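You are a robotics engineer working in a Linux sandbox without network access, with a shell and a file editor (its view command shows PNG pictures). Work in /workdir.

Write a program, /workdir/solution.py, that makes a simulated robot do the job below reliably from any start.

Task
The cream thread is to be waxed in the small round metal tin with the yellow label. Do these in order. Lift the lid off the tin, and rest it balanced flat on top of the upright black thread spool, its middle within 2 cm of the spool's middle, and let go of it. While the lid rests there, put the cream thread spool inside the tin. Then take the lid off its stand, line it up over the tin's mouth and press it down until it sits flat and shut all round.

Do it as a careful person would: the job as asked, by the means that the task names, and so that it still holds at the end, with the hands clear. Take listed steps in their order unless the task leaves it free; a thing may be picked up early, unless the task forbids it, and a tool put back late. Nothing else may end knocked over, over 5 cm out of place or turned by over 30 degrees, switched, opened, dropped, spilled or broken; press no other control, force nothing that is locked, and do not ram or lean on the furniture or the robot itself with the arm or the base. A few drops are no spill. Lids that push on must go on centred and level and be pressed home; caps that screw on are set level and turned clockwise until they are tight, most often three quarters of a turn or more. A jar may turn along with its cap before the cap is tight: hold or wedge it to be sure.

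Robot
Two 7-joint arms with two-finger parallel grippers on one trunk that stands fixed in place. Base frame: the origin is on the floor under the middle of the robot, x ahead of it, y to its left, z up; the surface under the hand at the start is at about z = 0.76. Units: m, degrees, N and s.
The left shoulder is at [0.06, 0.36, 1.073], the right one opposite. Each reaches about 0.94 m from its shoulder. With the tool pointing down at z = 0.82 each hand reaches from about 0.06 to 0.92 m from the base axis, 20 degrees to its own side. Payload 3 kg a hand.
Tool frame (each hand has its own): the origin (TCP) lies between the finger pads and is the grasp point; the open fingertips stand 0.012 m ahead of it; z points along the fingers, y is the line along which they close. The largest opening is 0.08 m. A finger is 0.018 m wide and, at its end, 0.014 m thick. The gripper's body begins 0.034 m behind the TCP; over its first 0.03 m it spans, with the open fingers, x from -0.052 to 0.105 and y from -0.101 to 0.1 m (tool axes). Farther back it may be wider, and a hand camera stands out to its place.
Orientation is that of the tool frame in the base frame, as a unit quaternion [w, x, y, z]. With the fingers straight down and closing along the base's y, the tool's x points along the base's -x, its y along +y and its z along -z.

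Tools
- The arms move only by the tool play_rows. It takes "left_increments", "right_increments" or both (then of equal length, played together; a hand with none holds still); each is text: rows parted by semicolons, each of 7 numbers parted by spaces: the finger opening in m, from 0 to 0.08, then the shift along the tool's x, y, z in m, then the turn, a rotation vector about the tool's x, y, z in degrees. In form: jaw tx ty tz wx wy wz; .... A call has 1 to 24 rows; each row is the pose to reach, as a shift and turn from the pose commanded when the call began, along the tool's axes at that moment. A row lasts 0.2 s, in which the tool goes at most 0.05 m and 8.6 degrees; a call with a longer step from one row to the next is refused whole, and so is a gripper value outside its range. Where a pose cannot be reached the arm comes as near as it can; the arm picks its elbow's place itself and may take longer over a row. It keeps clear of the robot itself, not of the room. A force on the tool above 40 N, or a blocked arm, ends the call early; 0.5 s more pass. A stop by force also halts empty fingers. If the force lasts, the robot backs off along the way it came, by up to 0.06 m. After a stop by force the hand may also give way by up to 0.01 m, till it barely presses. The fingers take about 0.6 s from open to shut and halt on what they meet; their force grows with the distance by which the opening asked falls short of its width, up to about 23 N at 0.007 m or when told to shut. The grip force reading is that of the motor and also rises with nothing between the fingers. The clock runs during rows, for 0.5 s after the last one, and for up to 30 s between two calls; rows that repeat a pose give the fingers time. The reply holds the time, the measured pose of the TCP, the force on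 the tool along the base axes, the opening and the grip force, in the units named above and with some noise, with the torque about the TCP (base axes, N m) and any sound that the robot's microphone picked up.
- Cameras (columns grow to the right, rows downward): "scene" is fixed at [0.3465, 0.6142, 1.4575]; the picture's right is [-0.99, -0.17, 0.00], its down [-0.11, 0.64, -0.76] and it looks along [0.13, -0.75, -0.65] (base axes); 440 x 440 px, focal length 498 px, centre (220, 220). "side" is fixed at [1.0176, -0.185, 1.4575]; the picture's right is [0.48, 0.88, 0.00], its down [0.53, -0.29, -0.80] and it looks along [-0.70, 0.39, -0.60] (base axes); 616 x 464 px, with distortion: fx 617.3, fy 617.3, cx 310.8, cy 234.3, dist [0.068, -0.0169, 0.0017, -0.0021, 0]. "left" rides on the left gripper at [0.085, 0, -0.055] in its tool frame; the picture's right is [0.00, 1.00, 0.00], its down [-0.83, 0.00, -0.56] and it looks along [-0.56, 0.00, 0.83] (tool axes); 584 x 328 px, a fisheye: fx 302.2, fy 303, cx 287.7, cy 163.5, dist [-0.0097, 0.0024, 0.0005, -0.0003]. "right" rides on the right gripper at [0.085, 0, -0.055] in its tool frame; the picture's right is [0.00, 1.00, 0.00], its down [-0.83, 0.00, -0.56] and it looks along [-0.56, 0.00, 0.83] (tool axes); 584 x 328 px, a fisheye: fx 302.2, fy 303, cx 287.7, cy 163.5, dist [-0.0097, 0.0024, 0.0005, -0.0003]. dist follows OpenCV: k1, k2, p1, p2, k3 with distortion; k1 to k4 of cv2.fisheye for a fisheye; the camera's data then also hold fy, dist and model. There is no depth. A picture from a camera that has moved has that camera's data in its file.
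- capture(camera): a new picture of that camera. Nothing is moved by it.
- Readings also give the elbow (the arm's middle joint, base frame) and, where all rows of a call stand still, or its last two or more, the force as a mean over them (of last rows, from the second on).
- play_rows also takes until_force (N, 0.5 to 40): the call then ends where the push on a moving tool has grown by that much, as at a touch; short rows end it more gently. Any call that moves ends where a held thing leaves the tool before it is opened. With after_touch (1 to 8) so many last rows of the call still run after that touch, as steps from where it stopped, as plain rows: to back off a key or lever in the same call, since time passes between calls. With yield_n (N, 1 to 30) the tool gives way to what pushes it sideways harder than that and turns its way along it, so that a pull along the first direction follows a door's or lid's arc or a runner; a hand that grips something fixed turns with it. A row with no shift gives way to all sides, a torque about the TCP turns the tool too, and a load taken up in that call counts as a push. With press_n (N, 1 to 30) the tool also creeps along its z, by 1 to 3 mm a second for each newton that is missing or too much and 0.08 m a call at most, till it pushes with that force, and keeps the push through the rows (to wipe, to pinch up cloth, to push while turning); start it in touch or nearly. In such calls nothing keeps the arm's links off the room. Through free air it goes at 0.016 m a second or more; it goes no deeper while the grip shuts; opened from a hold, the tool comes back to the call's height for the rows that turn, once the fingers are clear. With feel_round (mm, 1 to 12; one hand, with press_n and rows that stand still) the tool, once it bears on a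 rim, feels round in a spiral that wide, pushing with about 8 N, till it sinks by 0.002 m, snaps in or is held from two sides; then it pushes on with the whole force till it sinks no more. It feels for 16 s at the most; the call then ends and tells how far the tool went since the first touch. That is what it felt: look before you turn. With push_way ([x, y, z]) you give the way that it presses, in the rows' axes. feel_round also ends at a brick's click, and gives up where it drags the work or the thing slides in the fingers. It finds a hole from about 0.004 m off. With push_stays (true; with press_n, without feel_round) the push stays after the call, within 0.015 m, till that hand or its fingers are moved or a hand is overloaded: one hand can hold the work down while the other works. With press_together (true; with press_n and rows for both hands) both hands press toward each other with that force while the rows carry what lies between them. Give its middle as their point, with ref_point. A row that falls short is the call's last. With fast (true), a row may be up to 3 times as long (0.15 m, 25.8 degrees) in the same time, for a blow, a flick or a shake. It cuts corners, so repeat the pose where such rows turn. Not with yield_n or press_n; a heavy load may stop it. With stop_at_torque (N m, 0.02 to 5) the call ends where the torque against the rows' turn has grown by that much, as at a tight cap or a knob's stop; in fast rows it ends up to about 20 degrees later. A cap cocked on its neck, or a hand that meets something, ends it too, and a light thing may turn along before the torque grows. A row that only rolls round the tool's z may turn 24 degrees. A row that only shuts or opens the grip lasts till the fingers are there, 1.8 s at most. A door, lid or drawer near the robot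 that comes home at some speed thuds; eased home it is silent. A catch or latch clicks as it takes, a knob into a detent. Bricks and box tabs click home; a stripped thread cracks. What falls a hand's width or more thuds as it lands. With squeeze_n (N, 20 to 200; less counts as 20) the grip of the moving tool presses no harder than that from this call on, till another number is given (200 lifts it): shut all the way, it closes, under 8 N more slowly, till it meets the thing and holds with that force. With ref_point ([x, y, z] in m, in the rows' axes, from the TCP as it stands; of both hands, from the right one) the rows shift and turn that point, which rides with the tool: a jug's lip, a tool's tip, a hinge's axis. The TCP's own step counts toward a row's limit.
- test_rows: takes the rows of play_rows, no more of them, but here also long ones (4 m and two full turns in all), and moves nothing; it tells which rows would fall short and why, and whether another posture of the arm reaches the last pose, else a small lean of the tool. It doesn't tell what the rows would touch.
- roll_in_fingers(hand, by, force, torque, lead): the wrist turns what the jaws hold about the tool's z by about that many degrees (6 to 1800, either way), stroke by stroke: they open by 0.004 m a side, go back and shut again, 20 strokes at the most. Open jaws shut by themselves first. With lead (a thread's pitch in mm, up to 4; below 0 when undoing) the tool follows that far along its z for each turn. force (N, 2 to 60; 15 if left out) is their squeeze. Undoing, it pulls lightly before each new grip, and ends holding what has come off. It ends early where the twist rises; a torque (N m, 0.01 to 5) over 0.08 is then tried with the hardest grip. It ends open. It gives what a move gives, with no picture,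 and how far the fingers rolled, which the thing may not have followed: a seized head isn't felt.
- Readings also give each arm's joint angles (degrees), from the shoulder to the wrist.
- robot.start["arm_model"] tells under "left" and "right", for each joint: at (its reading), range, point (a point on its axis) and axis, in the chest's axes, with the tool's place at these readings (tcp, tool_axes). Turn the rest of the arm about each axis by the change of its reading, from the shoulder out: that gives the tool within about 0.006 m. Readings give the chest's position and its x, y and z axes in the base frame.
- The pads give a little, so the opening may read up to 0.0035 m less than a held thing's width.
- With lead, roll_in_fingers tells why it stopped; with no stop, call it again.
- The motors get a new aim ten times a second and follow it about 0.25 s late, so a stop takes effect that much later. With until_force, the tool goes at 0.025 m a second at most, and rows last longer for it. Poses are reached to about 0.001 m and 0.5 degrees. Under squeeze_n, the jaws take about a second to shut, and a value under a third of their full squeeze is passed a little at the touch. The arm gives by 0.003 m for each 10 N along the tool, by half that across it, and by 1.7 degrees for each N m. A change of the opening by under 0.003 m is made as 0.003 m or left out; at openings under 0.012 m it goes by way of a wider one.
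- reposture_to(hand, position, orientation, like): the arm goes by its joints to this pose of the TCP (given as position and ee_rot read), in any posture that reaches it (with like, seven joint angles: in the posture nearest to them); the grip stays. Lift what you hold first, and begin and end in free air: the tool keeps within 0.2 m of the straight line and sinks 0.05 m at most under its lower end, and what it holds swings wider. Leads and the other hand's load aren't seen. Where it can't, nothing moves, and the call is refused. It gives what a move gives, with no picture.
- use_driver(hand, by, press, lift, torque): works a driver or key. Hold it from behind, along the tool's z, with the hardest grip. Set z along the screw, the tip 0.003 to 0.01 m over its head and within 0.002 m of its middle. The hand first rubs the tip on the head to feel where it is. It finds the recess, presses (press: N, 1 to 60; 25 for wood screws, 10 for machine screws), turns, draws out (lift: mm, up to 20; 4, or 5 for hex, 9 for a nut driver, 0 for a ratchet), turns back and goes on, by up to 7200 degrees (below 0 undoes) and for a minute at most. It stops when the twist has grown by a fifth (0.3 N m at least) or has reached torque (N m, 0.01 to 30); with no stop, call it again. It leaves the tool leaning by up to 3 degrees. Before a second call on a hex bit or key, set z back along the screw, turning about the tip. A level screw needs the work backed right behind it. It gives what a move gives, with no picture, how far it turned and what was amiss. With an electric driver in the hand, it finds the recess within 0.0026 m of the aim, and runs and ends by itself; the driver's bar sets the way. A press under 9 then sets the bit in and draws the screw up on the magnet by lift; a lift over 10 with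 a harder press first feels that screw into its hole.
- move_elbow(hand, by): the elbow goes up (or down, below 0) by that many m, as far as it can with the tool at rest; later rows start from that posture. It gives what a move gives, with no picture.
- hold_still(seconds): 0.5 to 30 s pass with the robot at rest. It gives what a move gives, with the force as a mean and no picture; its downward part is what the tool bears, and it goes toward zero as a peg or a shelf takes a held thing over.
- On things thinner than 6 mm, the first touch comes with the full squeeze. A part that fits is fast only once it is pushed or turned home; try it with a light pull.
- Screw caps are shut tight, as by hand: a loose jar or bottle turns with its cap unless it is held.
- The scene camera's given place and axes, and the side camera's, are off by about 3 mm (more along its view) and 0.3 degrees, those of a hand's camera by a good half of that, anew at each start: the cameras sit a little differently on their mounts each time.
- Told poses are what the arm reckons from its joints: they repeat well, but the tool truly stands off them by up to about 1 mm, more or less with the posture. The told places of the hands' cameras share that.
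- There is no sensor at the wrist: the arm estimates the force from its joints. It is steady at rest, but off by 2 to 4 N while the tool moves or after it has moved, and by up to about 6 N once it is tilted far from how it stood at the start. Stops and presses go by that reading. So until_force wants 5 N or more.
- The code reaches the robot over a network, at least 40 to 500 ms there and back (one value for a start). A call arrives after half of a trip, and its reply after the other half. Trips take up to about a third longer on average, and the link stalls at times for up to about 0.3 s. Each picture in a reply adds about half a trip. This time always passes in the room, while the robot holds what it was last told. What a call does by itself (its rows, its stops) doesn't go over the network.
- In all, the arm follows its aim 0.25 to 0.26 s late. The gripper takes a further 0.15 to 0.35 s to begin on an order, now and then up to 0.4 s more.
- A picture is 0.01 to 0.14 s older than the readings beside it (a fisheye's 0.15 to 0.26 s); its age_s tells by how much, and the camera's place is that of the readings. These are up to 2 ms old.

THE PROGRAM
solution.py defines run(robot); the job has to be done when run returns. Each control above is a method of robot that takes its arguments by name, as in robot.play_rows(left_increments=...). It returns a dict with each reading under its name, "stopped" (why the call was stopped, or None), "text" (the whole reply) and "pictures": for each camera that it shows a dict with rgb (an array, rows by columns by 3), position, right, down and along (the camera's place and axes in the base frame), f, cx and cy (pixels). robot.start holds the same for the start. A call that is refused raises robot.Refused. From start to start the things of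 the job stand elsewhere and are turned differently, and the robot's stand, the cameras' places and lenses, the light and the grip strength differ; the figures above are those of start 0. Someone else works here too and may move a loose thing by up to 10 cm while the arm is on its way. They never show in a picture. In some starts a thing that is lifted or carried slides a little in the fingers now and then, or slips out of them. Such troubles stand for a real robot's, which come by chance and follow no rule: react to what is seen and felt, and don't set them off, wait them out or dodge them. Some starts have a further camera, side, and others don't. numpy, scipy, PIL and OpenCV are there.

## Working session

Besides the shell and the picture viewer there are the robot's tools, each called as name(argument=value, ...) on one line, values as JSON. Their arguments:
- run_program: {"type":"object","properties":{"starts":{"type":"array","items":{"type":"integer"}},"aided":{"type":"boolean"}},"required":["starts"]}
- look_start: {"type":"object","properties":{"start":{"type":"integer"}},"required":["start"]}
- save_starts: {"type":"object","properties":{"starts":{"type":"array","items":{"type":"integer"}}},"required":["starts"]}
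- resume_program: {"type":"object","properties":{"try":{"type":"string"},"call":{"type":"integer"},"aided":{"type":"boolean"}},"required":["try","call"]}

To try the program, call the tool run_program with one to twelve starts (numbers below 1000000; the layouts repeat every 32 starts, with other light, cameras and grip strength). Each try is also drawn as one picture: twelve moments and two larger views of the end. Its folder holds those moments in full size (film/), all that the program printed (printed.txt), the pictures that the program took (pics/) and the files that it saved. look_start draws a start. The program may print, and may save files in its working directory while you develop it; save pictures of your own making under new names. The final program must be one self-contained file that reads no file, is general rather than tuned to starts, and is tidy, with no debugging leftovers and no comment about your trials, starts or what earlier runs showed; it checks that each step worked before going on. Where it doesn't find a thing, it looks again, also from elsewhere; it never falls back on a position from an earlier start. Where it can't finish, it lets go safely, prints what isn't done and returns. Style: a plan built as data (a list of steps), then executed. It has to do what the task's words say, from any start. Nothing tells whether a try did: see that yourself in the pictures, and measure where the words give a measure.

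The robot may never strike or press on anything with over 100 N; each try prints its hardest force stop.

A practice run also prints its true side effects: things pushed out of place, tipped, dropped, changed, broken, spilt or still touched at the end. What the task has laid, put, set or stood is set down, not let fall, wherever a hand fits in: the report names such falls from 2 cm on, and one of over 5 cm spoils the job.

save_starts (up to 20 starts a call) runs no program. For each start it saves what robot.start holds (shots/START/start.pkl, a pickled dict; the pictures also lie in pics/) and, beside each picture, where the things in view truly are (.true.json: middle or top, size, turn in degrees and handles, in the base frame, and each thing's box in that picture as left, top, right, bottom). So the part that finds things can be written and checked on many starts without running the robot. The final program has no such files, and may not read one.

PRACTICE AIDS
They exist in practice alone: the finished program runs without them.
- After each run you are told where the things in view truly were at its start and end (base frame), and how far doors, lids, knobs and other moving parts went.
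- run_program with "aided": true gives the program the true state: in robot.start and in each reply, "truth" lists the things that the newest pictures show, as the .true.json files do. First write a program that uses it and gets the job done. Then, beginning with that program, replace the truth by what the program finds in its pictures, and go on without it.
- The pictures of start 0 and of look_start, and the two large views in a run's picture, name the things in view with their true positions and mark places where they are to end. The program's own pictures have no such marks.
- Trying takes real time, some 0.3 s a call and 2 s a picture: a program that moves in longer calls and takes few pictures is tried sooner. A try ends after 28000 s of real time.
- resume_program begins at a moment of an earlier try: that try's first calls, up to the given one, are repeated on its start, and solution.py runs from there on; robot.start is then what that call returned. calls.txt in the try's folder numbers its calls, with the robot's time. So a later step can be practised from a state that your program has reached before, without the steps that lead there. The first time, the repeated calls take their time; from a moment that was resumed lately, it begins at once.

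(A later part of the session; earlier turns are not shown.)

```bash
cd /workdir && ls && wc -l src/*.py && cat src/a_head.py src/b_arm.py src/c_hand.py
```

```text
dbuild.sh
dev
last.sh
lg.sh
m.png
m2.png
mont.py
pics
recs.py
runs
shots
show.sh
solution.py
src
start0
tab.py
xb.sh
   89 src/a_head.py
  105 src/b_arm.py
  169 src/c_hand.py
   81 src/d0_view.py
  174 src/d_see.py
  487 src/e_job.py
 1105 total
"""Wax the cream thread: lid onto the black spool, cream spool into the tin, lid pressed back on."""
import contextlib
import itertools
import re
from collections import Counter, namedtuple

import cv2
import numpy as np
from scipy.optimize import least_squares
from scipy.spatial.transform import Rotation

# Sizes of the things, in m.
TABLE = 0.76
TIN_R, TIN_H = 0.036, 0.071
LIP_R, LIP_Z, RIM_R, RIM_Z = 0.0293, -0.0018, 0.0368, 0.0016     # the mouth's inner and outer edge, from the tin's top
LID_R, LID_H, DOT_R = 0.0355, 0.0035, 0.0111
SPOOL_R, SPOOL_H = 0.014, 0.043
SHUT_H, LOOSE_H = 0.0754, 0.0766     # the lid's top over the bench, pressed home and merely laid on
BENCH = ((0.1, 1.05), (-0.55, 0.6))

# Sizes of the gripper, in m.
OPEN, TIP, FINGER_HALF = 0.08, 0.012, 0.009
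HANDS = ('left', 'right')
CAMERA = np.array([0.085, 0.0, -0.055])
TRAVEL_Z = 0.95
PARKED = np.array([0.38, 0.54, 1.08])
UP = np.array([0.0, 0.0, 1.0])

# The hand cameras sweep the bench along these lanes (y), stopping at these stations (x, lean).
SWEEP_LANES, SWEEP_STATIONS, SWEEP_Z = (0.06, 0.3), ((0.3, -15), (0.46, -8), (0.62, 5)), 1.0

Cylinder = namedtuple('Cylinder', 'xy radius top')
Stop = namedtuple('Stop', 'xy tip_z jaw ignoring azimuths', defaults=[range(-165, 181, 15)])
Stance = namedtuple('Stance', 'cost rot q')
Load = namedtuple('Load', 'name width origin rot offset')
POLE = Cylinder(np.zeros(2), 0.035, 2.0)


class Setback(Exception):
    """A step did not work as it should have; `back_to` is an earlier step that has to be done again."""

    def __init__(self, message, back_to=None):
        super().__init__(message)
        self.back_to = back_to


def at(xy, z):
    return np.array([xy[0], xy[1], z])


def heading(degrees):
    return np.array([np.cos(np.radians(degrees)), np.sin(np.radians(degrees)), 0.0])


def bearing(vector):
    return np.degrees(np.arctan2(vector[1], vector[0]))


def distance(a, b):
    return float(np.hypot(a[0] - b[0], a[1] - b[1]))


def angle_between(rot, other):
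    return np.degrees(Rotation.from_matrix(rot.T @ other).magnitude())


def orientation(azimuth, lean=0.0, camera_ahead=False):
    """Fingers leaning from straight down toward the azimuth; the camera trails unless it is put ahead."""
    turn = Rotation.from_euler('ZY', [azimuth, -lean], degrees=True).as_matrix()
    return turn @ np.diag([1.0, -1.0, -1.0] if camera_ahead else [-1.0, 1.0, -1.0])


def pinch_pose(xy, tip_z, rot):
    """The TCP's place that puts the lowest pads over xy and the fingers' lowest edge at tip_z."""
    slope = rot[2, 0]
    pad = rot @ [-np.clip(slope / 0.17, -1, 1) * 0.0055, 0.0, 0.0085]
    return at(np.asarray(xy)[:2] - pad[:2], tip_z - TIP * rot[2, 2] + FINGER_HALF * abs(slope))


def look_pose(target, rot, height, angle):
    """The TCP's place at this height from which the camera sees the target `angle` degrees off the fingers."""
    ray = rot @ [-np.sin(np.radians(angle)), 0.0, np.cos(np.radians(angle))]
    offset = rot @ CAMERA
    return target - ray * (height + offset[2] - target[2]) / -ray[2] - offset


def tip_height(position, rot):
    return position[2] + TIP * rot[2, 2] - FINGER_HALF * abs(rot[2, 0])


# ---------------------------------------------------------------- arm geometry

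def box_points(*spans):
    axes = [np.linspace(low, high, 2 + int((high - low) / 0.012)) for low, high in spans]
    return np.array(list(itertools.product(*axes)))


HAND_BODY = np.vstack([box_points((-0.032, 0.032), (-0.1, 0.1), (-0.1, -0.036)),
                       box_points((-0.052, -0.032), (-0.02, 0.02), (-0.075, -0.036)),
                       box_points((0.032, 0.105), (-0.016, 0.016), (-0.08, -0.04))])


def hand_points(position, rot, jaw):
    """Points that outline the gripper with its fingers and camera."""
    fingers = [(x, side * (jaw / 2 + share * thick), z) for side in (-1, 1) for share in (0, 0.5, 1)
               for x in (-FINGER_HALF, FINGER_HALF)
               for z, thick in ((TIP, 0.014), (0.0, 0.016), (-0.012, 0.021), (-0.024, 0.026))]
    return position + np.vstack([HAND_BODY, fingers]) @ rot.T


def clearance(points, cylinders, radii=0.0):
    """The least distance from the points (or balls) to upright cylinders; below zero if they overlap."""
    least = 1.0
    for xy, radius, top in cylinders:
        beside = np.hypot(*(points[:, :2] - xy).T) - radius
        above = points[:, 2] - top
        gap = np.where((beside > 0) & (above > 0), np.hypot(beside, above), np.maximum(beside, above))
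        least = min(least, float(np.min(gap - radii)))
    return least


class Arm:
    """Kinematics and rough shape of one arm, from the robot's own model."""

    EASY = np.radians([0, 0, 0, 115, 0, 60, -45])
    STARTS = ((0, 0, 0), (0, -60, -70), (0, 60, 70), (0, -60, 70), (0, 60, -70), (60, 40, 0), (-60, -40, 0))
    MOST_BENT = np.radians(161)     # an elbow bent further brings the wrist up against the upper arm

    def __init__(self, start, name):
        model, chest = start['arm_model'][name], np.array(start['chest position'])
        self.zero, self.limits = np.radians(model['at']), np.radians(model['range'])
        self.limits[3, 1] = min(self.limits[3, 1], self.MOST_BENT)
        self.points, self.tcp = np.array(model['point']) + chest, np.array(model['tcp']) + chest
        self.axes = np.array(model['axis']) / np.linalg.norm(model['axis'], axis=1)[:, None]
        self.rot = Rotation.from_matrix(np.array(model['tool_axes']).T).as_matrix()
        self.base = self.points[0]

    def forward(self, q):
        rot, shift, points, axes = np.eye(3), np.zeros(3), [], []
        turns = Rotation.from_rotvec(self.axes * (q - self.zero)[:, None]).as_matrix()
        for point, axis, turn in zip(self.points, self.axes, turns):
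            points.append(rot @ point + shift)
            axes.append(rot @ axis)
            shift, rot = shift + rot @ (point - turn @ point), rot @ turn
        return rot @ self.tcp + shift, rot @ self.rot, np.array(points), np.array(axes)

    def solve(self, position, rot, q):
        """Joint angles near q that give the pose, or None."""
        middle, half = self.limits.mean(1), np.diff(self.limits).ravel() / 2
        for k in range(40):
            tcp, now, points, axes = self.forward(q)
            error = np.r_[position - tcp, 0.3 * Rotation.from_matrix(rot @ now.T).as_rotvec()]
            if k > 8 and np.linalg.norm(error) < 3e-4:
                return q
            jacobian = np.vstack([np.cross(axes, tcp - points).T, 0.3 * axes.T])
            inverse = jacobian.T @ np.linalg.inv(jacobian @ jacobian.T + 1e-4 * np.eye(6))
            ease = -0.3 * ((q - middle) / half) ** 5 * (k < 30)
            step = inverse @ error + (np.eye(7) - inverse @ jacobian) @ ease
            q = np.clip(q + step * min(1.0, 0.5 / (np.abs(step).max() + 1e-9)), *self.limits.T)
        return None

    def slack(self, q):
        """Degrees to the nearest joint limit; a nearly straight elbow counts as a limit."""
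        return np.degrees(min(np.min(q - self.limits[:, 0]), np.min(self.limits[:, 1] - q), q[3] - 0.6))

    def strain(self, q):
        return 0.03 * np.degrees(np.abs(q - self.EASY)[[0, 1, 2, 4, 6]]).sum() + max(0.0, 25 - self.slack(q))

    def posture(self, position, rot):
        """The easiest posture that reaches the pose with the elbow up, or None."""
        wrist = position - 0.207 * rot[:, 2] - self.base
        if np.linalg.norm(wrist) > 0.81:
            return None
        turn = self.axes[0, 2] * bearing(wrist)
        seeds = [self.EASY + np.radians([turn - elbow, -abs(elbow) / 2, elbow, 0, swing, 0, roll])
                 for elbow, swing, roll in self.STARTS]
        found = [self.solve(position, rot, seed) for seed in seeds]
        found = [q for q in found if q is not None and self.slack(q) > 5 and self.forward(q)[2][3, 2] > 1.05]
        return min(found, key=self.strain, default=None)

    def balls(self, q):
        """Centres and radii of balls that cover the arm from the shoulder to the gripper's flange."""
        tcp, rot, points, axes = self.forward(q)
        shoulder, elbow, wrist, plate = points[1], points[3], points[4], points[4] + 0.08 * axes[5]
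        links = [(shoulder, elbow, 0.09), (elbow, wrist, 0.075), ((elbow + wrist) / 2 + 0.06 * axes[5], plate, 0.055),
                 (tcp - 0.13 * rot[:, 2], tcp - 0.25 * rot[:, 2], 0.055)]
        centres = np.vstack([np.linspace(a, b, 6) for a, b, _ in links])
        return centres, np.repeat([radius for _, _, radius in links], 6)


def between(balls, others):
    gaps = np.linalg.norm(balls[0][:, None] - others[0][None], axis=2)
    return float(np.min(gaps - balls[1][:, None] - others[1][None]))


# ---------------------------------------------------------------- moving

class Link:
    """Passes calls to the robot and keeps its newest readings and the sounds that it has heard."""

    def __init__(self, robot):
        self.robot, self.readings, self.sounds = robot, dict(robot.start), []

    def call(self, control, **arguments):
        try:
            reply = getattr(self.robot, control)(**arguments)
        except self.robot.Refused as refusal:
            raise Setback(f'{control} was refused: {refusal}')
        self.readings.update(reply)
        for line in re.findall(r'heard.*', reply['text']):
            self.sounds += re.findall(r'pop|snap', line)
        return reply


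class Hand:
    """One arm with its gripper. It keeps the commanded pose, since rows are counted from there."""

    def __init__(self, link, name):
        self.link, self.name = link, name
        self.arm = Arm(link.robot.start, name)
        self.side = 1 if name == 'left' else -1
        position, rot = PARKED * [1, self.side, 1], orientation(0)
        self.parking = position, rot, self.arm.posture(position, rot)
        self.jaw, self.parked = OPEN, False
        self.load = None                # what the fingers carry
        self.way_out = np.zeros(3)      # the shift that frees the fingers from a tight place
        self.aim = None                 # the pose to which it last travelled
        self.doubts = []                # such poses from which something has gone wrong
        self.mount = None               # correction of the camera's place, once it is measured
        self.adopt_pose()

    def read(self, key):
        return np.array(self.link.readings[f'{self.name}_{key}'])

    @property
    def gap(self):
        return float(self.read('finger_gap'))

    @property
    def joints(self):
        return np.radians(self.read('joint angles'))

    def doubt(self, position, rot):
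        """A cost for poses like those from which something has gone wrong."""
        return sum(8 * max(0.0, 1 - angle_between(rot, doubted) / 45)
                   for place, doubted in self.doubts if distance(place, position) < 0.12)

    def adopt_pose(self):
        self.position = self.read('position')
        self.rot = Rotation.from_quat(np.roll(self.read('ee_rot'), -1)).as_matrix()

    def move(self, position=None, rot=None, jaw=None, pace=0.04, dwell=0, **options):
        """Goes straight to a pose, at most `pace` a row. Returns why it stopped early, or None."""
        position = self.position if position is None else np.asarray(position, float)
        rot = self.rot if rot is None else rot
        self.jaw, self.parked = self.jaw if jaw is None else jaw, False
        while True:
            shift = self.rot.T @ (position - self.position)
            turn = Rotation.from_matrix(self.rot.T @ rot).as_rotvec(degrees=True)
            count = int(np.ceil(max(1, np.linalg.norm(shift) / pace - 1e-6, np.linalg.norm(turn) / 8)))
            shares = np.minimum(np.arange(1, count + dwell + 1) / count, 1)[:24]
            rows = '; '.join(' '.join(f'{v:.5f}' for v in (self.jaw, *(s * shift), *(s * turn))) for s in shares)
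            stopped = self.link.call('play_rows', **{f'{self.name}_increments': rows}, **options)['stopped']
            if stopped:
                self.adopt_pose()
                return stopped
            self.position = self.position + self.rot @ (shares[-1] * shift)
            self.rot = self.rot @ Rotation.from_rotvec(shares[-1] * turn, degrees=True).as_matrix()
            if shares[-1] == 1:
                return None

    def go(self, position=None, rot=None, **options):
        """A move that has to arrive."""
        stopped = self.move(position, rot, **options)
        self.check_hold()
        if stopped:
            raise Setback(f'the {self.name} hand was stopped: {stopped}')
        if np.linalg.norm(self.read('position') - self.position) > 0.006:
            self.adopt_pose()
            raise Setback(f'the {self.name} hand fell short of its place')

    def check_hold(self):
        if self.load and self.gap < self.load.width - 0.003:
            raise Setback(f'the {self.load.name} has slipped out of the fingers')

    def rise(self, height):
        if self.position[2] < height - 0.002:
            self.go(at(self.position, height))

    def land(self, position, sideways=0.0015):
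        """Comes down on a place from just above, and anew while the arm settles too far off it."""
        allowance = np.zeros(3)
        for _ in range(5):
            self.go(position + allowance + 0.004 * UP, pace=0.02)
            self.go(position + allowance)
            miss = self.read('position') - position
            if abs(miss[2]) < 0.00035 and np.hypot(*miss[:2]) < sideways:
                return
            allowance = np.clip(allowance - 0.6 * miss, -0.001, 0.001)

    def touch(self, depth):
        """Feels down by at most `depth`. Returns the fingertips' height at a touch that is felt twice, or None."""
        floor, felt = self.position - depth * UP, np.inf
        while self.move(floor, pace=0.002, until_force=5):
            height = tip_height(self.position, self.rot)
            if height > felt - 0.0005:
                return felt
            felt = height
        return None

    def set_jaw(self, jaw, **options):
        self.move(jaw=jaw, dwell=3, **options)
        return self.gap

    def swing(self, position, rot, q):
        """Goes by the joints to a pose in free air."""
        self.parked = False
        quaternion = np.roll(Rotation.from_matrix(rot).as_quat(), 1)
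        stopped = self.link.call('reposture_to', hand=self.name, position=position.tolist(),
                                 orientation=quaternion.tolist(), like=np.degrees(q).tolist())['stopped']
        self.adopt_pose()
        if stopped or np.linalg.norm(self.position - position) > 0.01:
            raise Setback(f'the {self.name} arm did not get there: {stopped}')

    def park(self):
        if not self.parked:
            self.rise(TRAVEL_Z)
            self.swing(*self.parking)
            self.parked = True

    def travel(self, position, rot, q, jaw):
        """Goes to a pose in free air with a posture like q, by way of the parking place if it must."""
        self.aim = position, rot
        self.rise(TRAVEL_Z)
        near = self.arm.solve(position, rot, q)
        q = q if near is None else near
        try:
            self.swing(position, rot, q)
        except Setback:
            self.park()
            self.swing(position, rot, q)
        self.go(position, rot, jaw=jaw, dwell=3 * (jaw != self.jaw))

    def let_go(self):
        """Puts back what the fingers carry, opens them and draws them out."""
        load, self.load = self.load, None
        if load and self.gap > 0.015:
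            if distance(self.position, load.origin) > 0.01:
                self.move(at(self.position, max(self.position[2], load.origin[2] + 0.09)))
                self.move(at(load.origin, self.position[2]), load.rot)
            self.move(at(self.position, min(self.position[2], load.origin[2] + 0.012)), pace=0.02)
            self.touch(max(0.0, self.position[2] - load.origin[2] - 0.001))
        if self.jaw == 0 and self.gap > 0.015:
            self.set_jaw(min(OPEN, self.gap + 0.012))
        if self.way_out.any():
            self.move(self.position + self.way_out, pace=0.02)
            self.way_out = np.zeros(3)

    def look(self):
        """A view from the hand's camera, once the arm has settled."""
        self.link.call('hold_still', seconds=0.5)
        self.check_hold()
        return View(self.link.call('capture', camera=self.name)['pictures'][self.name], self.mount)
```

```bash
cd /workdir && cat src/d0_view.py src/d_see.py
```

```text
# ---------------------------------------------------------------- seeing

# Tones are weights on the logarithms of red, green and blue; their differences hold in any light.
WARMTH, YELLOW, LIGHT = np.array([[1, 0, -1], [-1, 2, -1], [1 / 3, 1 / 3, 1 / 3]], np.float32)
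SPOKES = np.array([heading(degrees) for degrees in range(0, 360, 6)])
GRID = 0.0015
MOUNT_DOUBT = np.repeat([0.002, 0.003], 3)


class View:
    """A picture from a hand camera, with the geometry to read it in the base frame."""

    def __init__(self, picture, mount):
        self.image = cv2.GaussianBlur(np.float32(picture['rgb']), (0, 0), 0.6) + 3
        self.wood = np.log(np.median(self.image.reshape(-1, 3), axis=0))
        self.focal, self.middle = np.array([picture['f'], picture['fy']]), np.array([picture['cx'], picture['cy']])
        self.dist = picture['dist']
        self.told = np.array(picture['position']), np.array([picture[key] for key in ('right', 'down', 'along')]).T
        self.remount(np.zeros(6) if mount is None else mount)

    def remount(self, mount):
        """Corrects the told place of the camera by a shift and a turn, both in its own axes."""
        position, axes = self.told
        self.position, self.axes = position + axes @ mount[:3], axes @ Rotation.from_rotvec(mount[3:]).as_matrix()

    def project(self, points):
        local = (points - self.position) @ self.axes
        off_axis = np.hypot(local[..., 0], local[..., 1]) + 1e-9
        angle = np.arctan2(off_axis, local[..., 2])
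        bent = angle * np.polyval([*self.dist[::-1], 1], angle ** 2)
        return local[..., :2] * (bent / off_axis)[..., None] * self.focal + self.middle

    def on_level(self, points, z):
        """Where the lines of sight through the points meet the level z."""
        sights = points - self.position
        return self.position + sights * (z - self.position[2]) / sights[..., 2:]

    def slant(self, point):
        """The angle of the line of sight to the point from straight down."""
        return np.degrees(np.arctan2(distance(point, self.position), self.position[2] - point[2]))

    def blur(self, point):
        """How far an edge that is seen at this point may be off."""
        return 0.0003 + 0.003 * np.linalg.norm(point - self.position)

    def shows(self, points, above_fingers=False):
        height, width = self.image.shape[:2]
        last_row = self.middle[1] + 0.27 * self.focal[1] if above_fingers else height - 1
        pixels = self.project(points)
        return np.all((pixels >= 0) & (pixels <= [width - 1, last_row]), axis=-1)

    def colours(self, points):
        """The logarithms of the colours seen toward a table of points; the wood's outside the picture."""
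        pixels = np.float32(self.project(points))
        return np.log(cv2.remap(self.image, pixels, None, cv2.INTER_LINEAR, borderValue=np.exp(self.wood).tolist()))

    def colour(self, points):
        return np.median(self.colours(points).reshape(-1, 3), axis=0)

    def chart(self, z):
        """The bench at the level z as if seen from straight above: a grid of points and their colours."""
        reach = np.clip(2 * (self.position[2] - z), 0.16, 0.5)
        spans = [np.arange(max(low, middle - reach), min(high, middle + reach), GRID)
                 for (low, high), middle in zip(BENCH, self.position)]
        points = np.stack(np.meshgrid(*spans, [z], indexing='ij'), axis=-1)[:, :, 0]
        return points, self.colours(points)

    def edge(self, centre, radius, reach, tone, step):
        """A point on each spoke of a round edge near this radius, and whether the tone falls by `step` there."""
        width, pitch = 8, max(0.0002, 0.0008 * np.linalg.norm(centre - self.position))
        count = int(reach / pitch) + width
        points = ring(centre, radius - count * pitch, radius + count * pitch, 2 * count + 1)
        kernel = np.sign(np.arange(width, -width - 1, -1))[None] * np.hanning(2 * width + 3)[1:-1]
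        colours, kernel = self.colours(points), 2 * kernel / np.abs(kernel).sum()
        fall = cv2.filter2D(colours @ tone, -1, kernel)[:, width:-width]
        change = np.linalg.norm(cv2.filter2D(np.exp(colours), -1, kernel), axis=2)[:, width:-width]
        strongest = np.argmax(change * (fall > 0.6 * fall.max(1, keepdims=True)), axis=1)
        found = points[np.arange(len(points)), strongest + width]
        return found, (fall.max(1) > step) & self.shows(found)


def ring(centre, inner, outer, steps=5):
    return centre + SPOKES[:, None] * np.linspace(inner, outer, steps)[None, :, None]


def around(chart, inner, outer):
    """The mean of a chart over a ring around each of its points."""
    offsets = GRID * np.arange(-int(outer / GRID), int(outer / GRID) + 1)
    radii = np.hypot(*np.meshgrid(offsets, offsets))
    kernel = np.float32((radii >= inner) & (radii <= outer))
    return cv2.filter2D(np.float32(chart), -1, kernel / kernel.sum())


def peaks(view, points, score, least, count):
    """The best few local peaks of a score over a chart."""
    found = (score > least) & (score == cv2.dilate(score, np.ones((15, 15))))
    ranked = points[found][np.argsort(-score[found])]
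    return [point for point in ranked if view.slant(point) < 72][:count]


def fit_circle(points, radii, centre, slack, stiffness=1e-5):
    """Centre and scale of the circles of these radii that most points lie on, and how many points do."""
    def misses(guess):
        return np.r_[np.hypot(*(points[:, :2] - guess[:2]).T) - guess[2] * radii, 0.0]

    def cost(guess):
        return np.r_[np.arctan(misses(guess) / width) * width, stiffness * (guess[2] - 1)]

    guess = np.r_[centre[:2], 1.0]
    for width in (4 * slack, slack):
        guess = least_squares(cost, guess, x_scale=[0.001, 0.001, 0.05]).x
    return at(guess, centre[2]), guess[2], np.sum(np.abs(misses(guess)[:-1]) < slack)


def measure_dot(view, centre):
    """The middle of the lid's yellow dot near this point, its height told by its size; or None."""
    for reach in (0.006, 0.005, 0.002):
        points, sharp = view.edge(centre, DOT_R, reach, WARMTH + YELLOW, 0.15)
        centre, scale, count = fit_circle(points[sharp], DOT_R, centre, view.blur(centre))
        if not 0.5 < scale < 2:
            return None
        centre = view.position + (centre - view.position) / scale
    contrast = view.colour(ring(centre, 0, 0.007)) - view.colours(ring(centre, 0.014, 0.028))
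    least, usual, most = np.percentile(contrast @ WARMTH, [8, 50, 92])
    yellow = np.median(contrast @ YELLOW)
    if np.linalg.norm(centre - view.position) < 0.26:   # close by, the shape is proof enough even in glare
        return centre if count >= 44 and usual > 0.2 and 0.1 < yellow < 0.8 else None
    return centre if count >= 44 and least > 0.2 and most - least < 0.6 and 0.25 < yellow < 0.8 else None


def measure_mouth(view, centre):
    """The middle of the open tin's mouth near this point, from its near lip and its far rim; or None."""
    near = SPOKES @ heading(bearing(view.position - centre))
    for reach in (0.005, 0.003, 0.0015):
        lip, on_lip = view.edge(centre + LIP_Z * UP, LIP_R, reach, WARMTH, 0.12)
        rim, on_rim = view.edge(centre + RIM_Z * UP, RIM_R, reach, -WARMTH, 0.08)
        lip, rim = lip[on_lip & (near > -0.1)], rim[on_rim & (near < 0.4)]
        radii = np.repeat([LIP_R, RIM_R], [len(lip), len(rim)])
        centre, _, count = fit_circle(np.vstack([lip, rim]), radii, centre, view.blur(centre), stiffness=0.3)
    wax = view.colour(ring(centre, 0.012, 0.024)) - view.colour(ring(centre, 0.031, 0.035))
    return centre if count >= 36 and wax @ WARMTH > 0.25 and wax @ YELLOW > 0.18 else None


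def measure_spool(view, centre):
    """The name and the middle of the top of an upright spool near this point; or None."""
    pale = (view.wood - view.colour(ring(centre, 0.006, 0.011))) @ WARMTH > 0.25
    for reach in (0.004, 0.002) if pale else ():
        points, sharp = view.edge(centre, SPOOL_R, reach, LIGHT - WARMTH, 0.12)
        centre, scale, count = fit_circle(points[sharp], SPOOL_R, centre, view.blur(centre))
    if pale and (count < 44 or not 0.92 < scale < 1.12):
        return None
    toward, top = bearing(view.position - centre), ring(centre, 0.006, 0.011)
    side = np.array([[centre + 0.011 * heading(toward + turn) - depth * UP for turn in range(-24, 25, 12)]
                     for depth in np.linspace(0.018, 0.027, 5)])
    flange = view.colour(top)
    thread = view.colour(side) - flange
    hole = np.percentile((view.colours(ring(centre, 0, 0.002)) - flange) @ LIGHT, 20)
    uneven = np.ptp(np.percentile(view.colours(top) @ LIGHT, [5, 95]))
    if hole > -0.25 or uneven > 0.4 or not 15 < view.slant(centre) < 63 or not view.shows(side, True).all():
        return None
    depth = thread @ LIGHT + 0.5 * hole
    if not pale:
        return ('brown', centre) if depth < -1.5 and thread @ LIGHT < -0.8 else None
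    if depth < -2.12:
        return 'black', centre
    return ('cream', centre) if thread @ YELLOW > 0.02 else None


def measure_lying_spool(view, centre):
    """The middle and the heading of a pale spool that lies on its side near this point, by its outline; or None."""
    rims = np.vstack([SPOOL_R * SPOKES[::2] + end * SPOOL_H / 2 * UP for end in (-1, 1)])

    def misses(guess):
        solid = at(guess, centre[2]) + Rotation.from_euler('ZY', [guess[2], 90], degrees=True).apply(rims)
        outline = np.max(view.on_level(solid, centre[2]) @ SPOKES.T, axis=0)
        return np.arctan(np.max(points @ SPOKES.T - outline, axis=1) / slack)

    points, sharp = view.edge(centre, 0.026, 0.015, -WARMTH, 0.15)
    points, slack = points[sharp], 0.001 + view.blur(centre)
    if len(points) < 40:
        return None
    fit = min((least_squares(misses, np.r_[centre[:2], yaw], x_scale=[0.001, 0.001, 5], max_nfev=25)
               for yaw in (0, 60, 120)), key=lambda fit: fit.cost)
    middle = at(fit.x, centre[2])
    thread = view.colour(ring(middle, 0, 0.006)) - view.wood
    if np.sum(np.abs(fit.fun) < np.pi / 4) < 44 or thread @ WARMTH > -0.2 or thread @ LIGHT < -0.3:
        return None
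    return (middle, fit.x[2]) if view.shows(ring(middle, 0.03, 0.03, 1), above_fingers=True).all() else None


def find_lying_spool(view, table):
    points, colours = view.chart(table + SPOOL_R)
    warmth = np.minimum(colours @ WARMTH, view.wood @ WARMTH)
    score = around(warmth, 0.032, 0.04) - around(warmth, 0, 0.016)
    spools = (measure_lying_spool(view, point) for point in peaks(view, points, score, 0.15, 6))
    return next(filter(None, spools), None)


def find_spools(view, table):
    points, colours = view.chart(table + SPOOL_H)
    light, warmth = colours @ LIGHT, np.minimum(colours @ WARMTH, view.wood @ WARMTH)
    flange = around(light, 0.005, 0.011)
    uneven = np.sqrt(np.maximum(around(light ** 2, 0.005, 0.011) - flange ** 2, 0))
    holed = np.minimum(flange - around(light, 0, 0.002), 0.6) - 2 * uneven
    pale = np.maximum(around(warmth, 0.017, 0.022) - around(warmth, 0.005, 0.011), 0)
    spools = filter(None, [measure_spool(view, point) for point in peaks(view, points, holed + pale, 0.15, 8)])
    return dict(sorted(spools, key=lambda spool: -distance(spool[1], view.position)))


def find_dot(view, level):
    """The middle of the lid's top, if the lid lies at about this level or somewhat lower; or None."""
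    points, colours = view.chart(level)
    waxy = colours @ (WARMTH + YELLOW)
    score = around(waxy, 0, 0.007) - around(waxy, 0.015, 0.023)
    dots = (measure_dot(view, point) for point in peaks(view, points, score, 0.3, 5))
    return next((dot for dot in dots if dot is not None), None)


def find_mouth(view, table):
    points, colours = view.chart(table + TIN_H)
    waxy = colours @ (WARMTH + YELLOW)
    score = around(waxy, 0.012, 0.025) - around(waxy, 0.031, 0.036)
    mouths = (measure_mouth(view, point) for point in peaks(view, points, score, 0.3, 3))
    return next((mouth for mouth in mouths if mouth is not None), None)


def find_things(view, table, lid_fast):
    """The middles of the tops of the job's things that stand in the view, by name."""
    things = find_spools(view, table)
    dot, mouth = find_dot(view, table + SPOOL_H + 0.01), find_mouth(view, table)
    if dot is not None and view.slant(dot) < 63 and view.shows(dot, above_fingers=True):
        levels = table + np.array([LID_H, SPOOL_H + LID_H, SHUT_H if lid_fast else LOOSE_H])
        level = min(levels, key=lambda z: abs(z - dot[2]))
        if abs(dot[2] - level) < 0.015:
            things['lid'] = view.on_level(dot, level)
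    if mouth is not None:
        things['tin'] = mouth
    return things


def fit_mount(sightings):
    """The correction of the camera's place that makes the sightings (view, point) of one thing agree."""
    sights = [(point - view.position) @ view.axes for view, point in sightings]
    level = sightings[0][1][2]

    def misses(mount):
        points = []
        for (view, _), sight in zip(sightings, sights):
            view.remount(mount)
            points.append(view.on_level(view.position + view.axes @ sight, level))
        return np.r_[(points - np.mean(points, axis=0)).ravel() / 0.0003, mount / MOUNT_DOUBT]

    return least_squares(misses, np.zeros(6), loss='soft_l1', f_scale=2, x_scale=MOUNT_DOUBT).x
```

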